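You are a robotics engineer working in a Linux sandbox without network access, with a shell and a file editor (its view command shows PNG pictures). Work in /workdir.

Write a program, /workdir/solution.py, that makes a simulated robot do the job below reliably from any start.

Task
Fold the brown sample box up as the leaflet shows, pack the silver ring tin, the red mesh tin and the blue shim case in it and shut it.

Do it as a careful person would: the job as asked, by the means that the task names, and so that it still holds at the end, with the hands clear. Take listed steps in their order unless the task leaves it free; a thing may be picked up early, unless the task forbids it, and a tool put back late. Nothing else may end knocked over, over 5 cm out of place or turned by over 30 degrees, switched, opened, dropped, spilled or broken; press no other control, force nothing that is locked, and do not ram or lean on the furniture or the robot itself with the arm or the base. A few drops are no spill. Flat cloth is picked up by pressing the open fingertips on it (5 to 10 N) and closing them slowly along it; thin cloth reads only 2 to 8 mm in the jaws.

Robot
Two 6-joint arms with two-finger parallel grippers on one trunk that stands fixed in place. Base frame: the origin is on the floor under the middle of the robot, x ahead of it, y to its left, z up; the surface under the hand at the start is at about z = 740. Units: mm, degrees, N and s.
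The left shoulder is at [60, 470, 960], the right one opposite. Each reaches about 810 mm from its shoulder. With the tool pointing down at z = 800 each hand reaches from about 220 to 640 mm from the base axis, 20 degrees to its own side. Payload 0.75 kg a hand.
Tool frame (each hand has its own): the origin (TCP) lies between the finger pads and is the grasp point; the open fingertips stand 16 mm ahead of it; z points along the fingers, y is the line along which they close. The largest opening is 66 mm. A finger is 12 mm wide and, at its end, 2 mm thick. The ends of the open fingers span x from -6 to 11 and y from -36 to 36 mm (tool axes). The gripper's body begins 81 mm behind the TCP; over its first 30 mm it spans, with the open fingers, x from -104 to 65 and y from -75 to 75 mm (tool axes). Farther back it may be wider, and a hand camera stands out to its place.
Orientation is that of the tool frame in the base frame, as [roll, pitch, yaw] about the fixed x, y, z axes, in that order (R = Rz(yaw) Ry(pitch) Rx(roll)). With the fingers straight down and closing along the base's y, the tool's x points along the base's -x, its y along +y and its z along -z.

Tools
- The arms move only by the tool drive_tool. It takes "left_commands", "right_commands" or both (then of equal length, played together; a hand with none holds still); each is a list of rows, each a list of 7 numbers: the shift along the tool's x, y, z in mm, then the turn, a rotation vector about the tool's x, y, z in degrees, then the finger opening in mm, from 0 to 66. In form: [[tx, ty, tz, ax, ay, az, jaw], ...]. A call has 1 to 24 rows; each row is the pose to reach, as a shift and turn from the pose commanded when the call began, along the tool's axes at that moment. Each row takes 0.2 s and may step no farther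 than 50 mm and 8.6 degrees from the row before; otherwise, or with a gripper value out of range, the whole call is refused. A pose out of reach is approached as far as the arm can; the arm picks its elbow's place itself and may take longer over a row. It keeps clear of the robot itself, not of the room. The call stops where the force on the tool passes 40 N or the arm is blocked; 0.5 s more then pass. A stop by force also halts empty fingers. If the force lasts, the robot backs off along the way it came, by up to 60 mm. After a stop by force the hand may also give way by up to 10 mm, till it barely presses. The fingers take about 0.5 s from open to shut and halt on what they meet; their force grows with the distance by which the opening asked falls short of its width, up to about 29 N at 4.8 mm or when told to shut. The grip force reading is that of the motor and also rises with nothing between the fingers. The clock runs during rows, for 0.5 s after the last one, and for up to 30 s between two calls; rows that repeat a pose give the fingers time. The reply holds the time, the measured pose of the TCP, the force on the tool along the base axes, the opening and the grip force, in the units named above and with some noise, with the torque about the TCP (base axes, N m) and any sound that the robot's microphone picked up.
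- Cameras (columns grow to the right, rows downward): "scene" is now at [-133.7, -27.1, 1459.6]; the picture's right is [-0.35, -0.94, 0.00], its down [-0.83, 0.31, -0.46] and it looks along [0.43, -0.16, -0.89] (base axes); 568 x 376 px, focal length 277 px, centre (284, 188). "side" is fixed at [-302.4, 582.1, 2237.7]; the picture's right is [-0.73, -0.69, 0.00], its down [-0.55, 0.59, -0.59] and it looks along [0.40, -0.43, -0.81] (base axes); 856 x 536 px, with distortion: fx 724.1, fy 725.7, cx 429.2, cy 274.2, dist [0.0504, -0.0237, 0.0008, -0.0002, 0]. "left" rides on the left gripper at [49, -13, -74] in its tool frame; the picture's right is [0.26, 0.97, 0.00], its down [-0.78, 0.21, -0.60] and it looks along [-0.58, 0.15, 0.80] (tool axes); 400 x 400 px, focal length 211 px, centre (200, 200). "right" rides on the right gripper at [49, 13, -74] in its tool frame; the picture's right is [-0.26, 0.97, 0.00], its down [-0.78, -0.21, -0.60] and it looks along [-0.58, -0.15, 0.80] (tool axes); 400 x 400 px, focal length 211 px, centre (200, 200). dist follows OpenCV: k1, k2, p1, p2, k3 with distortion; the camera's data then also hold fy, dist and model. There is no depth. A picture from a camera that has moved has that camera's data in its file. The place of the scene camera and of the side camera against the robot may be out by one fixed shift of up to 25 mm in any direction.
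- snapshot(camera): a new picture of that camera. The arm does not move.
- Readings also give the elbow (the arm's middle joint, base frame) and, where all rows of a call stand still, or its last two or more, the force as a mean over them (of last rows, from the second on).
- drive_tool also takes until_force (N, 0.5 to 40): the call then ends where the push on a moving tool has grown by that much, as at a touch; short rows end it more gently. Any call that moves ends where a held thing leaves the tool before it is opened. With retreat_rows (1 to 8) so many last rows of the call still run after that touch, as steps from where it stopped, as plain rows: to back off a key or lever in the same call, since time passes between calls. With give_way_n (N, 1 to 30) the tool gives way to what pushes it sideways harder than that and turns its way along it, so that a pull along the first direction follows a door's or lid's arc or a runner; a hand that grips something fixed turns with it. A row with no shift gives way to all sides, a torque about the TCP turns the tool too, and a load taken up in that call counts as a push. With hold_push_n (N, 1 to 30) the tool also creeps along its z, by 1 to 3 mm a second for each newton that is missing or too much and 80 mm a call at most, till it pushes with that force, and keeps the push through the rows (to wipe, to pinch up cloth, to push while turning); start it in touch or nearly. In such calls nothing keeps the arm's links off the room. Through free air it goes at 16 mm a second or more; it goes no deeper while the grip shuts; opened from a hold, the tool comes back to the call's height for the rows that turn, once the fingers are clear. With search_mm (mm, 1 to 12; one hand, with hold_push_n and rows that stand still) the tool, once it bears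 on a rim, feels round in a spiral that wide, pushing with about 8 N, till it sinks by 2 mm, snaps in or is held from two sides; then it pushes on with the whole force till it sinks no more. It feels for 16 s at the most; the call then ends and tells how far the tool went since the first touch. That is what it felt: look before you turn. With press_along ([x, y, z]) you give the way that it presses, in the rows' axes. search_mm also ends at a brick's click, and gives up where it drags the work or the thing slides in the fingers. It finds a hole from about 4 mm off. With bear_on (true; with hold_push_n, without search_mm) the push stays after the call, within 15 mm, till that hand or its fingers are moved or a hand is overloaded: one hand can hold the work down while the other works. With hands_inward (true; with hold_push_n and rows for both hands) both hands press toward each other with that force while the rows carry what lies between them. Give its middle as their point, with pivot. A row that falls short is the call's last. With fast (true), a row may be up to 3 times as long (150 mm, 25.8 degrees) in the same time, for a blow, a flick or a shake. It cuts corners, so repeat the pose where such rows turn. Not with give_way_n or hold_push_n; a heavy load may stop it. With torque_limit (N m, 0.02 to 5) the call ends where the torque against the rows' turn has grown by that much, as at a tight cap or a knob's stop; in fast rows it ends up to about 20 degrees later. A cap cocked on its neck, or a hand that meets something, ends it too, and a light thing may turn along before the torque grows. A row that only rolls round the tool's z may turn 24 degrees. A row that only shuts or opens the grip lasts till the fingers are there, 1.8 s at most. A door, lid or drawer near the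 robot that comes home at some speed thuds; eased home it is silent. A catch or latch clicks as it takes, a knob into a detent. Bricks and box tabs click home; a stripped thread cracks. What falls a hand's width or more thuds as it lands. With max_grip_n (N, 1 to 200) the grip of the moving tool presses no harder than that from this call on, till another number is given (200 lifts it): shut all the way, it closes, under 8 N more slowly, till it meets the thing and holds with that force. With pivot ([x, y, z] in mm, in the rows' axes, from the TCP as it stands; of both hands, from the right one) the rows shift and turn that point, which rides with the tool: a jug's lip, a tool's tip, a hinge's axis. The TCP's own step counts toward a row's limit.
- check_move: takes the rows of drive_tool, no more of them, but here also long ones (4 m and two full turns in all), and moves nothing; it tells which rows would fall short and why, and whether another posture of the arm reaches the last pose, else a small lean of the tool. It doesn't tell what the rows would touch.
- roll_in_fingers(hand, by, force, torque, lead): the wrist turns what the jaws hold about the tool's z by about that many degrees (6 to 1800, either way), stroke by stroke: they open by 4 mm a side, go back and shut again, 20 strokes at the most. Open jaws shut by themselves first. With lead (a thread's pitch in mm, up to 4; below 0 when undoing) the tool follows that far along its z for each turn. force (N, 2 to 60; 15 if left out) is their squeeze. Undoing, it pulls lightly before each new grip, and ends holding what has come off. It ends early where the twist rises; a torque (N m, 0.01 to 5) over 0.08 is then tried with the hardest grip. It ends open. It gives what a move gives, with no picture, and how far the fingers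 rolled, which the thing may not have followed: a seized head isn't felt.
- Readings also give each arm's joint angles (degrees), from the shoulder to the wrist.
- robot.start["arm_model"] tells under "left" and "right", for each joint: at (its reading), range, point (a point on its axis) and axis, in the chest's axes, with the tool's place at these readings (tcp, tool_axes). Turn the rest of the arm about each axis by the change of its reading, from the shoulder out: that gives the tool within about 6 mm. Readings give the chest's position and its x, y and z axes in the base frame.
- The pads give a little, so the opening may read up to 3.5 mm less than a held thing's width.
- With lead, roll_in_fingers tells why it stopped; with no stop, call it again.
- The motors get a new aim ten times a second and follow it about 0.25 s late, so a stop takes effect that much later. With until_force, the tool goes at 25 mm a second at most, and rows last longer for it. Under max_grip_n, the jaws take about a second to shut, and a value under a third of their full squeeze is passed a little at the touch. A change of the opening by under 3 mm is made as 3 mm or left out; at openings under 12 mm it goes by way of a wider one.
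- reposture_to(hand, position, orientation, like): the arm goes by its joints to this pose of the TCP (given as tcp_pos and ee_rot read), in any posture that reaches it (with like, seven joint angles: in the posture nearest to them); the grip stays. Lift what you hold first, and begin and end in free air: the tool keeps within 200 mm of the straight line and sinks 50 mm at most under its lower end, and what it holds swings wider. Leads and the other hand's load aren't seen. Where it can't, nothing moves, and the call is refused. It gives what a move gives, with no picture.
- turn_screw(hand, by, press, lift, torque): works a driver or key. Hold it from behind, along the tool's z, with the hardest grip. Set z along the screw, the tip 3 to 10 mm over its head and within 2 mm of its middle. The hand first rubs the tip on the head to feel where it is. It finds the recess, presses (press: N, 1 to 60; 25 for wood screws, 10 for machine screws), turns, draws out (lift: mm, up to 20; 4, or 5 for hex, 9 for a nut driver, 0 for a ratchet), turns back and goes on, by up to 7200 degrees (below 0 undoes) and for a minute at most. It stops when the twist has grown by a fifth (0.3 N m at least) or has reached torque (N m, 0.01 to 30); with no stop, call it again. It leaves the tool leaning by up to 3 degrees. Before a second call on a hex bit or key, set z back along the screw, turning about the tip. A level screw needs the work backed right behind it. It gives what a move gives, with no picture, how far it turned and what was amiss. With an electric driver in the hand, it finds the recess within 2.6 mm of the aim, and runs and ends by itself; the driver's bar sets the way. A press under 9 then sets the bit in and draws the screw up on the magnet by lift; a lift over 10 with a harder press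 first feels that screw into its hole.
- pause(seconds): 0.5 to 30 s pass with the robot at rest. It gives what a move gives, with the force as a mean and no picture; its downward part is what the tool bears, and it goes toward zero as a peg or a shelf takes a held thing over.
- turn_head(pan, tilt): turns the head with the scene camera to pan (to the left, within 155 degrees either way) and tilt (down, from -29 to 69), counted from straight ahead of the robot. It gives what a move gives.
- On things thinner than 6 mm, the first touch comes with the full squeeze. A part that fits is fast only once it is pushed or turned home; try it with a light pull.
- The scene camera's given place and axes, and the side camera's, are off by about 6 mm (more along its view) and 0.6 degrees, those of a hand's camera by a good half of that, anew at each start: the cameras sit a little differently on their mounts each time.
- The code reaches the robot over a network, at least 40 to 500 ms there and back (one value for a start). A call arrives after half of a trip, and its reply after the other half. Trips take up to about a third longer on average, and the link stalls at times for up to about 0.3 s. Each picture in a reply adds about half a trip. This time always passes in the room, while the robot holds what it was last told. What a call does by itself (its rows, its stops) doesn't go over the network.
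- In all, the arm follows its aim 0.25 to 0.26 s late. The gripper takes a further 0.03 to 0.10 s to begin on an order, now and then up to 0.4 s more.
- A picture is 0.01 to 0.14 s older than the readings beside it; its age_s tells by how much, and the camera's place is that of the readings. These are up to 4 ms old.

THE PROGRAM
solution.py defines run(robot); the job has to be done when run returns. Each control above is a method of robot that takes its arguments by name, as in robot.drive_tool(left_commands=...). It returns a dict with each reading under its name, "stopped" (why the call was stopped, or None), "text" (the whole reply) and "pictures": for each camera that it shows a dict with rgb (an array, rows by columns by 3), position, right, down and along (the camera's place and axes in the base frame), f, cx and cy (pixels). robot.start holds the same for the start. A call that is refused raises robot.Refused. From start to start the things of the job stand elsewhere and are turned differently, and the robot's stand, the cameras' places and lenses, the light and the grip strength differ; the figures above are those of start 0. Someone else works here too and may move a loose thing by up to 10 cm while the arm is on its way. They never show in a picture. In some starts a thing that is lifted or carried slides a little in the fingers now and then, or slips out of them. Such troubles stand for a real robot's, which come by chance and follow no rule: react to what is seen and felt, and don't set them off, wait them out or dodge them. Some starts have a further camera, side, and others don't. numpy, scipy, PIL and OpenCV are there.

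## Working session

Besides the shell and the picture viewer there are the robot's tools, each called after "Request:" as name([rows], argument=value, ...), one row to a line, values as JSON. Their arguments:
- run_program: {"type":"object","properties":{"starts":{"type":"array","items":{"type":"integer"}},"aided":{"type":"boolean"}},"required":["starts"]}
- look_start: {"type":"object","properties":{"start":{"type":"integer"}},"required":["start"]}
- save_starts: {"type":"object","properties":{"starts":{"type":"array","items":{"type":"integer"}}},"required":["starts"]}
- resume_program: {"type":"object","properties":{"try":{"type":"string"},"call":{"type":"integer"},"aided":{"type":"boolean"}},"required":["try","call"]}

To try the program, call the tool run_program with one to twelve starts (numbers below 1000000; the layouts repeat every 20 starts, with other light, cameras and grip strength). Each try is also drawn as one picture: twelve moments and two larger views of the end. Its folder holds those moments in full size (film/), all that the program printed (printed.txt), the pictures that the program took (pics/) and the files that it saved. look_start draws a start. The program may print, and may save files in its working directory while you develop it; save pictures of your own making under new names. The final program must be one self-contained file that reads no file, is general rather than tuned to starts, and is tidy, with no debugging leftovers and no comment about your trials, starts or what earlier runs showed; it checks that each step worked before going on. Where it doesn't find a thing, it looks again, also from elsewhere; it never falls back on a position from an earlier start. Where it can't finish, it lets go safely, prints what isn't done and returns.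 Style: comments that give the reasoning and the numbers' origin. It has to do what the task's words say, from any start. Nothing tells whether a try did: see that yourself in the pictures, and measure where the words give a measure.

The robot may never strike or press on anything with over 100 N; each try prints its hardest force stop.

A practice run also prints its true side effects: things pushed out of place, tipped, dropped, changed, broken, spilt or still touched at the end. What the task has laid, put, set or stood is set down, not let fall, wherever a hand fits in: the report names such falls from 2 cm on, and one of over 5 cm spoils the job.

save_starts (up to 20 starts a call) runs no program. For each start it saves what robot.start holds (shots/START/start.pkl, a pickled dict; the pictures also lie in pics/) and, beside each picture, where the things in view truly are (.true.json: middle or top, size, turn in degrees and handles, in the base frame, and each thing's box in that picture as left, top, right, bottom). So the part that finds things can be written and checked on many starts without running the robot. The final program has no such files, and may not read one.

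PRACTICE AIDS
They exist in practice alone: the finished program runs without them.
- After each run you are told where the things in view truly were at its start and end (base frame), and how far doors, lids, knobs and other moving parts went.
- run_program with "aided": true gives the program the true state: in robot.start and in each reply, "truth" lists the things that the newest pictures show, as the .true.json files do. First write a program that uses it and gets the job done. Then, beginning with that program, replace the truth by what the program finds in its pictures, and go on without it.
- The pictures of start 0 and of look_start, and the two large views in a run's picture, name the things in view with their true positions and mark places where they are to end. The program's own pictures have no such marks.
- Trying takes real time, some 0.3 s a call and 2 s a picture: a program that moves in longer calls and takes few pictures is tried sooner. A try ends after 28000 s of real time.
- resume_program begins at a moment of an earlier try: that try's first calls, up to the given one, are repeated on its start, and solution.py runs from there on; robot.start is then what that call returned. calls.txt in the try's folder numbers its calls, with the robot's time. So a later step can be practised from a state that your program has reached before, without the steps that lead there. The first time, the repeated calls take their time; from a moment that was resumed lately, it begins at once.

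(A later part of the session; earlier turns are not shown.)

View /workdir/start0/pics/000_scene.png

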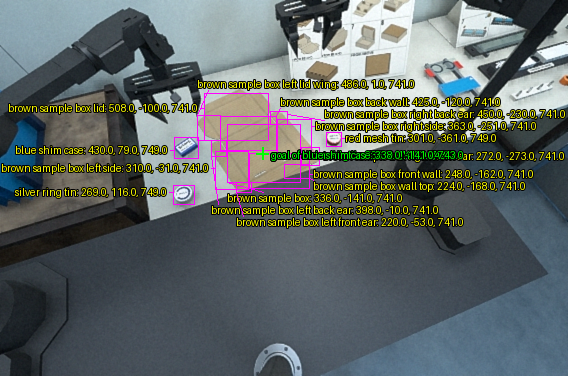

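```bash
cd /workdir && for r in 022 023 029 034 042 050 053; do echo == $r; grep -E "saved|locate|folded|held|released|kinked|let go|up r|pressed" runs/${r}_start0/log.txt | cut -c1-230 | sed -E 's/err \[[^]]*\] F \[[^]]*\] //' | head -32; done
```

```text
== 022
[115] locate [-0.9 -0.7  0.2] [413.7 -48.2   2.8] 0.96 154 T[411, -49, 741] 2 t0 
[119] kinked 42.84 r tip [ -17.7 -101.1   50.8] jaw 40.0 T[410, -48, 741] 2 t0 rs=53
[121] let go r tip [ -14.8 -133.7   43.5] jaw 39.8 T[410, -48, 741] 2 t0 rs=29
[124] folded 138 r tip [-21.2 -50.8  38.3] jaw 39.3 T[410, -48, 741] 2 t0 rbe=-11 rfe=-11 rs=140
[125] held r tip [-20.9 -49.2  37.2] jaw 39.6 T[410, -48, 741] 2 t0 rbe=-21 rfe=-21 rs=143
[126] released r tip [-15.2 -98.8  73.5] jaw 39.8 T[410, -48, 741] 2 t0 rbe=-8 rfe=-8 rs=85
[129] locate [-0.5  1.1  0. ] [413.3 -47.2   2.9] 1.0 185 T[410, -48, 741] 2 t0 rbe=-8 rfe=-8 rs=85
[136] locate [ 1.1 -0.2  0.2] [414.4 -47.4   3.1] 0.99 166 T[411, -49, 741] 2 t0 rbe=-8 rfe=-8 rs=85
[143] kinked 42.94 l tip [-17.8 105.8  47.4] jaw 41.2 T[411, -49, 741] 2 t0 ls=46 rbe=-8 rfe=-8 rs=85
[145] let go l tip [-14.6 134.4  43. ] jaw 40.5 T[411, -49, 741] 2 t0 ls=28 rbe=-8 rfe=-8 rs=85
[148] folded 138 l tip [-21.5  52.2  38. ] jaw 40.0 T[411, -49, 741] 2 t0 lbe=-12 lfe=-12 ls=141 rbe=-8 rfe=-8 rs=85
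[149] held l tip [-21.5  51.   37. ] jaw 40.5 T[411, -49, 741] 2 t0 lbe=-22 lfe=-22 ls=144 rbe=-8 rfe=-8 rs=85
[150] released l tip [-14.3 100.4  72.4] jaw 40.5 T[411, -48, 741] 2 t0 lbe=-9 lfe=-9 ls=85 rbe=-8 rfe=-8 rs=85
[153] locate [0.8 0.5 0. ] [415.2 -46.9   3.1] 0.98 133 T[411, -48, 741] 2 t0 lbe=-9 lfe=-9 ls=85 rbe=-8 rfe=-8 rs=85
[156] === saved sides call 156 t 398.7 T[412, -46, 742] 2 t0 lbe=-9 lfe=-9 ls=85 rbe=-8 rfe=-8 rs=85
[160] locate [ 0.5  1.9 -0. ] [415.7 -45.    3. ] 0.96 103 T[412, -46, 741] 2 t0 lbe=-9 lfe=-9 ls=85 rbe=-8 rfe=-8? rs=85
[163] ear folded 10 138 l tip [-46.5  54.3  25.6] jaw 0.0 T[413, -61, 741] 8 t0 lbe=-9 ls=134 rbe=-8 rfe=-8? rs=85
[165] ear released l tip [-86.2  60.9  63.1] jaw 0.0 T[413, -62, 742] 8 t0 lbe=-9 lfe=2 ls=85 rbe=-8 rfe=-8? rs=85
[168] locate [  1.3 -15.6   6.3] [416.9 -60.7   9.3] 0.97 88 T[413, -62, 742] 8 t0 lbe=-9 lfe=2 ls=85 rbe=-8 rfe=-8? rs=85
[176] locate [-0.6  1.2 -0.1] [416.3 -59.4   9.2] 0.95 178 T[414, -61, 742] 9 t0 lbe=-9 lfe=2? ls=85 rbe=-8 rfe=-8 rs=85
[179] ear folded 10 138 r tip [-61.7 -65.5  22.6] jaw 0.0 T[427, -42, 745] 5 t3 back=3 front=-10 inner=3 lbe=-9 lfe=2? ls=85 rbe=-8 rfe=34 rs=106 top=3
[181] ear released r tip [-85.  -56.2  65.3] jaw 0.0 T[425, -39, 742] 4 t0 lbe=-9 lfe=2? ls=85 rbe=-8 rfe=17 rs=85
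[184] locate [11.1 21.1 -5. ] [427.5 -38.3   4.2] 0.98 158 T[425, -39, 742] 4 t0 lbe=-9 lfe=2? ls=85 rbe=-8 rfe=17 rs=85
[191] locate [ 0.2 -2.1 -0.3] [427.7 -40.4   3.9] 0.98 117 T[424, -42, 742] 3 t0 lbe=-9 lfe=2 ls=85 rbe=-8 rfe=17 rs=85
[194] ear folded 16 138 l tip [64.7 65.6 28.6] jaw 0.0 T[425, -44, 742] 3 t0 lbe=135 lfe=2 ls=93 rbe=-8? rfe=17 rs=85
[196] ear released l tip [93.1 56.9 62.8] jaw 0.0 T[424, -44, 742] 3 t0 lbe=80 lfe=2 ls=85 rbe=-8? rfe=17 rs=85
[199] locate [-0.3 -1.6 -0.5] [427.4 -42.    3.4] 0.98 120 T[424, -44, 742] 3 t0 lbe=80 lfe=2 ls=85 rbe=-8 rfe=17 rs=85
[207] locate [ 0.8 -0.5 -0.3] [428.1 -42.5   3.1] 0.99 161 T[424, -44, 742] 3 t0 lbe=80 lfe=2 ls=85 rbe=-8 rfe=17 rs=85
[210] ear folded 10 138 r tip [ 62.9 -67.8  30.4] jaw 0.0 T[424, -44, 741] 3 t0 lbe=80? lfe=2 ls=85 rbe=122 rfe=17 rs=93
[212] ear released r tip [ 89.6 -62.4  63.5] jaw 0.0 T[424, -45, 742] 2 t0 lbe=80? lfe=2 ls=85 rbe=72 rfe=17 rs=85
[215] locate [-0.4 -1.7 -0.2] [427.7 -44.2   2.8] 0.99 175 T[424, -45, 742] 2 t0 lbe=80 lfe=2 ls=85 rbe=72 rfe=17 rs=85
[218] === saved ears call 218 t 627.2 T[424, -46, 742] 3 t0 lbe=80 lfe=2 ls=85 rbe=72 rfe=17 rs=85
== 023
[160] locate [ 0.4  1.9 -0.1] [415.6 -45.    3. ] 0.96 100 T[412, -46, 741] 2 t0 lbe=-9 lfe=-9 ls=85 rbe=-8 rfe=-8? rs=85
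[163] ear folded 8 0 138 l tip [-41.5  62.   22.8] jaw 0.0 T[412, -46, 741] 2 t0 lbe=-9 lfe=147 ls=78 rbe=-8 rfe=-8? rs=85
[164] ear held l tip [-41.   62.6  22.5] jaw 0.0 T[412, -46, 741] 2 t0 lbe=-9 lfe=149 ls=78 rbe=-8 rfe=-8? rs=85
[165] ear released l tip [-88.   58.1  59.2] jaw 0.0 T[412, -46, 741] 2 t0 lbe=-9 lfe=88 ls=77 rbe=-8 rfe=-8? rs=85
[167] locate [ 0.1 -0.1  0. ] [415.7 -45.2   3. ] 0.98 114 T[412, -46, 741] 2 t0 lbe=-9 lfe=88 ls=77 rbe=-8 rfe=-8? rs=85
[175] locate [ 0.4  0.4 -0.2] [416.1 -44.8   2.8] 0.94 168 T[413, -46, 741] 2 t0 lbe=-9 lfe=88 ls=77 rbe=-8 rfe=-8 rs=85
[178] ear folded 8 0 138 r tip [-43.6 -62.1  23.6] jaw 0.0 T[413, -46, 741] 2 t0 lbe=-9 lfe=88? ls=77 rbe=-8 rfe=139 rs=75
[179] ear held r tip [-42.5 -62.4  23.1] jaw 0.0 T[413, -46, 741] 2 t0 lbe=-9 lfe=88? ls=77 rbe=-8 rfe=140 rs=75
[180] ear released r tip [-87.1 -57.3  61. ] jaw 0.0 T[413, -46, 741] 2 t0 lbe=-9 lfe=88 ls=77 rbe=-8? rfe=83 rs=75
[182] locate [-0.2 -0.2 -0. ] [415.9 -45.    2.8] 0.97 142 T[413, -46, 741] 2 t0 lbe=-9 lfe=88 ls=77 rbe=-8 rfe=83 rs=75
[189] locate [2.  0.1 0.1] [418.  -44.9   2.9] 1.0 129 T[414, -46, 742] 2 t0 lbe=-9 lfe=88 ls=77 rbe=-8 rfe=83 rs=75
[193] ear folded 24 180 138 l tip [58.  65.3 20.3] jaw 0.0 T[414, -46, 742] 2 t0 lbe=142 lfe=88 ls=74 rbe=-8? rfe=83 rs=75
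[194] ear held l tip [55.5 64.6 21. ] jaw 0.0 T[414, -45, 742] 2 t0 lbe=142 lfe=88 ls=74 rbe=-8? rfe=83 rs=75
[195] ear released l tip [82.6 65.3 58.4] jaw 0.0 T[414, -45, 742] 2 t0 lbe=84 lfe=88 ls=74 rbe=-8? rfe=83 rs=75
[197] locate [0.1 0.4 0.1] [418.  -44.5   3. ] 0.98 138 T[414, -45, 742] 2 t0 lbe=84 lfe=88 ls=74 rbe=-8 rfe=83 rs=75
[205] locate [ 0.1  0.1 -0.2] [418.1 -44.4   2.7] 1.0 139 T[415, -45, 742] 2 t0 lbe=84 lfe=88 ls=74 rbe=-8 rfe=83 rs=75
[209] ear folded 24 180 138 r tip [ 56.2 -66.4  21.3] jaw 0.0 T[414, -46, 742] 2 t0 lbe=84 lfe=88 ls=74 rbe=143 rfe=83 rs=76
[210] ear held r tip [ 55.  -65.7  22.1] jaw 0.0 T[414, -46, 742] 2 t0 lbe=84 lfe=88 ls=74 rbe=142 rfe=83 rs=76
[212] ear released r tip [ 82.5 -65.2  58.3] jaw 0.0 T[414, -46, 742] 2 t0 lbe=84? lfe=88 ls=74 rbe=84 rfe=83 rs=76
[214] locate [-0.8 -0.4 -0.6] [417.3 -44.8   2.2] 0.99 136 T[414, -46, 742] 2 t0 lbe=84 lfe=88 ls=74 rbe=84 rfe=83 rs=76
[217] === saved ears call 217 t 644.8 T[414, -46, 742] 2 t0 lbe=84 lfe=88 ls=74 rbe=84 rfe=83 rs=76
== 029
[221] folded l tip [-13.4  75.5  44.3] jaw 41.2 T[416, -45, 742] 1 t0 lbe=84 lfe=88 ls=92 rbe=84 rfe=83 rs=76
[222] held l tip [-12.9  75.2  44.3] jaw 41.2 T[416, -46, 742] 1 t0 lbe=84 lfe=88 ls=92 rbe=84 rfe=83 rs=76
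[223] released l tip [-14.6  97.5  70.5] jaw 40.5 T[416, -46, 742] 1 t0 lbe=84 lfe=88 ls=86 rbe=84 rfe=83 rs=76
[225] locate [ 3.   0.3 -0.5] [420.3 -44.6   1.7] 0.98 153 T[416, -46, 742] 1 t0 lbe=84 lfe=88 ls=86 rbe=84 rfe=83 rs=76
[233] folded r tip [-15.  -74.3  44.5] jaw 40.3 T[417, -45, 742] 1 t0 lbe=84 lfe=88 ls=86 rbe=84 rfe=83 rs=92
[234] held r tip [-14.8 -73.9  44.5] jaw 40.5 T[417, -44, 742] 1 t0 lbe=84 lfe=88 ls=86 rbe=84 rfe=83 rs=92
[235] released r tip [-15.  -96.4  70.1] jaw 40.0 T[417, -44, 742] 1 t0 lbe=84 lfe=88 ls=86 rbe=84 rfe=83 rs=85
[237] locate [-0.5  1.1 -0.1] [419.8 -43.5   1.6] 0.99 201 T[417, -44, 742] 1 t0 lbe=84 lfe=88 ls=86 rbe=84 rfe=83 rs=85
[240] === saved straight call 240 t 716.9 T[416, -44, 742] 1 t0 lbe=84 lfe=88 ls=86 rbe=84 rfe=83 rs=85
[250] locate [ 4.8  2.  -2.1] [447.8 -40.   13.9] 1.0 142 T[444, -41, 742] 13 t0 lbe=84 lfe=88 ls=86 rbe=84 rfe=83 rs=85
[250] === saved to_front_station call 250 t 747.8 T[444, -41, 742] 13 t0 lbe=84 lfe=88 ls=86 rbe=84 rfe=83 rs=85
[254] === saved hold_for_front call 254 t 763.6 T[444, -41, 741] 13 t0 lbe=84 lfe=88 ls=86 rbe=84 rfe=83 rs=85
[254] === saved sw call 254 t 763.6 T[444, -41, 741] 13 t0 lbe=84 lfe=88 ls=86 rbe=84 rfe=83 rs=85
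[256] locate [-1.6  0.3  0.1] [446.2 -39.7  13.9] 0.99 145 T[443, -41, 741] 14 t0 lbe=84 lfe=88 ls=86 rbe=84 rfe=83 rs=85
[261] kinked r tip [-124.8  -15.3   46.4] jaw 41.4 T[445, -39, 741] 15 t0 front=12 inner=14 lbe=84 lfe=88 ls=86 rbe=84 rfe=83 rs=85 top=15
[263] let go r tip [-153.5  -14.5   56.2] jaw 40.0 T[445, -39, 741] 15 t0 lbe=84 lfe=88 ls=86 rbe=84 rfe=83 rs=85 top=3
[268] kinked r tip [-122.7  -15.2   46.4] jaw 41.2 T[445, -38, 741] 15 t0 front=13 inner=13 lbe=84 lfe=88 ls=86 rbe=84 rfe=83 rs=85 top=19
[270] let go r tip [-154.   -15.4   56.1] jaw 40.0 T[445, -38, 741] 15 t0 front=2 lbe=84 lfe=88 ls=86 rbe=84 rfe=83 rs=85 top=8
[274] kinked r tip [-112.4  -24.3   46.1] jaw 40.3 T[445, -38, 741] 15 t0 front=24 inner=7 lbe=84 lfe=88 ls=86 rbe=84 rfe=83 rs=85 top=18
[276] let go r tip [-154.3  -15.7   56.2] jaw 40.0 T[445, -38, 741] 15 t0 front=9 lbe=84 lfe=88 ls=86 rbe=84 rfe=83 rs=85 top=9
[285] folded r tip [-56.5 -51.6  42.3] jaw 40.5 T[444, -38, 741] 15 t0 front=76 lbe=84 lfe=88 ls=86 rbe=84 rfe=87 rs=84 top=12
[286] held r tip [-57.3 -51.7  41.5] jaw 40.5 T[444, -38, 741] 15 t0 front=76 lbe=84 lfe=88 ls=86 rbe=84 rfe=87 rs=84 top=12
[287] released r tip [-122.1  -48.2   70. ] jaw 40.0 T[444, -38, 741] 15 t0 front=42 lbe=84 lfe=88 ls=86 rbe=84 rfe=83 rs=84 top=10
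[290] locate [2.1 2.4 2.1] [448.3 -37.3  16. ] 0.97 153 T[444, -39, 741] 15 t0 front=42 lbe=84 lfe=88 ls=86 rbe=84 rfe=83 rs=84 top=10
[290] === saved raise_front call 290 t 859.8 T[444, -39, 741] 15 t0 front=42 lbe=84 lfe=88 ls=86 rbe=84 rfe=83 rs=84 top=10
== 034
[286] up r tip [-42.3 -41.5  44.9] jaw 65.9 T[444, -41, 741] 16 t0 front=87 inner=4 lbe=84 lfe=89 ls=86 rbe=84 rfe=91 rs=84 top=54
[287] up r tip [-40.5 -42.   45.2] jaw 65.9 T[444, -41, 741] 16 t0 front=90 inner=4 lbe=84 lfe=93 ls=86 rbe=84 rfe=95 rs=84 top=53
[291] locate [-0.6 -0.3  0.1] [448.5 -39.8  16.4] 0.97 160 T[444, -41, 741] 16 t0 front=52 inner=4 lbe=84 lfe=88 ls=86 rbe=84 rfe=83 rs=84 top=53
[291] === saved raise_front call 291 t 874.2 T[444, -41, 741] 16 t0 front=52 inner=4 lbe=84 lfe=88 ls=86 rbe=84 rfe=83 rs=84 top=53
[306]   !! drive_tool ['stopped in row 3 (right hand): the held thing left the tool; the commanded pose is now the measured one']
sol.Stopped: stopped in row 3 (right hand): the held thing left the tool; the commanded pose is now the measured one
== 042
[301]   !! drive_tool ['stopped in row 5 (right hand): the held thing left the tool; the commanded pose is now the measured one']
[304]   !! drive_tool ['stopped in row 2 (right hand): the held thing left the tool; the commanded pose is now the measured one']
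[311] pressed r tip [-65.  -42.6  55.3] jaw 0.0 T[444, -42, 741] 16 t0 front=89 inner=89 lbe=84 lfe=90 ls=89 rbe=84 rfe=90 rs=89 top=90
[311] === saved lock_front call 311 t 927.8 T[444, -42, 741] 16 t0 front=89 inner=89 lbe=84 lfe=90 ls=89 rbe=84 rfe=90 rs=89 top=90
[317] locate [ 3.1 -3.3  0.3] [451.6 -43.1  16.7] 1.0 173 T[448, -44, 741] 16 t0 front=89 inner=89 lbe=84 lfe=90 ls=89 rbe=84 rfe=90? rs=89 top=90
[325] locate [-1.6 -0.8 -0.1] [303.4 -30.8   9.9] 0.99 167 T[299, -31, 742] 9 t0 front=89 inner=90 lbe=84 lfe=90 ls=89 rbe=84 rfe=90? rs=89 top=90
[325] === saved to_lid_station call 325 t 965.6 T[299, -31, 742] 9 t0 front=89 inner=90 lbe=84 lfe=90 ls=89 rbe=84 rfe=90? rs=89 top=90
[331] locate [-0.3 -0.3 -0.2] [303.1 -31.1   9.7] 0.99 95 T[299, -31, 742] 9 t0 front=89? inner=90 lbe=84 lfe=90 ls=89 rbe=84 rfe=90? rs=89 top=90?
[331] === saved held call 331 t 984.0 T[299, -31, 742] 9 t0 front=89? inner=90 lbe=84 lfe=90 ls=89 rbe=84 rfe=90? rs=89 top=90?
[350] === saved exp call 350 t 1007.7 T[299, -31, 742] 9 t0 front=89? inner=90 lbe=84 lfe=90 ls=89 rbe=84 rfe=90? rs=89 top=90?
== 050
[317] locate [ 3.7 -3.1  0.3] [452.2 -42.9  16.7] 0.99 173 T[448, -44, 741] 16 t0 front=89 inner=89 lbe=84 lfe=90 ls=89 rbe=84 rfe=90? rs=89 top=90
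[325] locate [-1.  -2.1 -0.2] [ 314.  -182.1   49.8] 0.99 140 T[309, -181, 742] 49 t0 front=89 inner=90 lbe=84 lfe=90 ls=89 rbe=84 rfe=90? rs=89 top=89
[325] === saved to_lid_station call 325 t 967.3 T[309, -181, 742] 49 t0 front=89 inner=90 lbe=84 lfe=90 ls=89 rbe=84 rfe=90? rs=89 top=89
== 053
[335]   !! drive_tool ['stopped in row 23 (left hand): the held thing left the tool; the commanded pose is now the measured one']
[338] released l tip [195.5 125.9  24.2] jaw 49.8 T[306, -182, 743] 49 t1 back=11 front=89 inner=91 lbe=84 lfe=90? ls=89 lid=-2 rbe=84 rfe=90? rs=89 top=89
[339] === saved crease_back call 339 t 1004.1 T[306, -182, 741] 49 t0 back=11 front=89 inner=91 lbe=84 lfe=90? ls=89 lid=-2 rbe=84 rfe=90? rs=89 top=88
[348] folded l tip [186.3  50.6  18.3] jaw 39.2 T[311, -180, 756] 49 t12 back=12 front=89? inner=91 lbe=84 lfe=90? ls=89 lw=172 rbe=84 rfe=90? rs=89 top=88
[349] held l tip [186.3  50.2  18.1] jaw 39.6 T[311, -180, 756] 49 t12 back=12 front=89? inner=91 lbe=84 lfe=90? ls=89 lw=172 rbe=84 rfe=90? rs=89 top=88
[350] released l tip [185.4  90.7  60.7] jaw 39.8 T[311, -180, 756] 49 t12 back=12 front=89? inner=91 lbe=84 lfe=90? ls=89 lw=103 rbe=84 rfe=90? rs=89 top=88
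[354] locate [-0.   0.8  0. ] [ 314.  -181.3   49.8] 0.98 161 T[310, -181, 741] 49 t0 back=12 front=89 inner=91 lbe=84 lfe=90? ls=89 lw=103 rbe=84 rfe=90? rs=89? top=88
[354] === saved fold_wingjleft call 354 t 1060.7 T[310, -181, 741] 49 t0 back=12 front=89 inner=91 lbe=84 lfe=90? ls=89 lw=103 rbe=84 rfe=90? rs=89? top=88
[362] folded l tip [195.6  41.2  20.9] jaw 38.9 T[311, -183, 757] 50 t13 back=13 flap=172 front=89? inner=91 lbe=84 lfe=90? ls=89 lw=103 rbe=84 rfe=90? rs=89 top=88
[363] held l tip [195.6  40.5  20.9] jaw 38.9 T[311, -183, 757] 50 t13 back=13 flap=172 front=89? inner=91 lbe=84 lfe=90? ls=89 lw=103 rbe=84 rfe=90? rs=89 top=88
[364] released l tip [243.4  35.4  59.8] jaw 40.0 T[311, -183, 757] 50 t13 back=13 flap=103 front=89? inner=91 lbe=84 lfe=90? ls=89 lw=103 rbe=84 rfe=90? rs=89 top=88
[368] locate [ 1.8 -3.5  0.9] [ 315.8 -184.8   50.7] 0.97 120 T[311, -184, 741] 50 t0 back=13 flap=103 front=89 inner=91 lbe=84 lfe=90? ls=89? lw=103 rbe=84 rfe=90? rs=89 top=88
[368] === saved fold_flap call 368 t 1114.5 T[311, -184, 741] 50 t0 back=13 flap=103 front=89 inner=91 lbe=84 lfe=90? ls=89? lw=103 rbe=84 rfe=90? rs=89 top=88
[370] locate [-0.6  0.4 -0.2] [ 315.2 -184.5   50.5] 0.98 128 T[311, -184, 741] 50 t0 back=13? flap=103 front=89 inner=91 lbe=84 lfe=90? ls=89 lw=103 rbe=84 rfe=90? rs=89 top=88
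[376] locate [-0.   0.3  0.2] [300.   -9.7  10.2] 0.95 169 T[297, -10, 741] 10 t0 back=14 flap=103 front=89 inner=91 lbe=84 lfe=90? ls=89? lw=103 rbe=84 rfe=90? rs=89 top=88
[376] === saved dragLID_PLACE call 376 t 1135.7 T[297, -10, 741] 10 t0 back=14 flap=103 front=89 inner=91 lbe=84 lfe=90? ls=89? lw=103 rbe=84 rfe=90? rs=89 top=88
[386] folded r tip [181.4 -48.8  20. ] jaw 39.9 T[298, -9, 758] 9 t14 back=14 flap=103 front=89? inner=91 lbe=84 lfe=90? ls=89 lw=103 rbe=84 rfe=90? rs=89 rw=172 top=88
[387] held r tip [181.7 -48.7  20. ] jaw 39.8 T[298, -9, 758] 9 t14 back=14 flap=103 front=89? inner=91 lbe=84 lfe=90? ls=89 lw=103 rbe=84 rfe=90? rs=89 rw=172 top=88
[388] released r tip [182.5 -89.   60.6] jaw 40.2 T[298, -9, 758] 9 t14 back=14 flap=103 front=89? inner=91 lbe=84 lfe=90? ls=89 lw=103 rbe=84 rfe=90? rs=89 rw=103 top=88
[394] locate [ 0.7 -0.4 -0.5] [300.7 -10.2   9.7] 0.99 102 T[296, -10, 741] 9 t0 back=14 flap=103 front=89? inner=91 lbe=84 lfe=90? ls=89 lw=103 rbe=84 rfe=90? rs=89 rw=103 top=88
[394] === saved fold_wingjright call 394 t 1200.8 T[296, -10, 741] 9 t0 back=14 flap=103 front=89? inner=91 lbe=84 lfe=90? ls=89 lw=103 rbe=84 rfe=90? rs=89 rw=103 top=88
```

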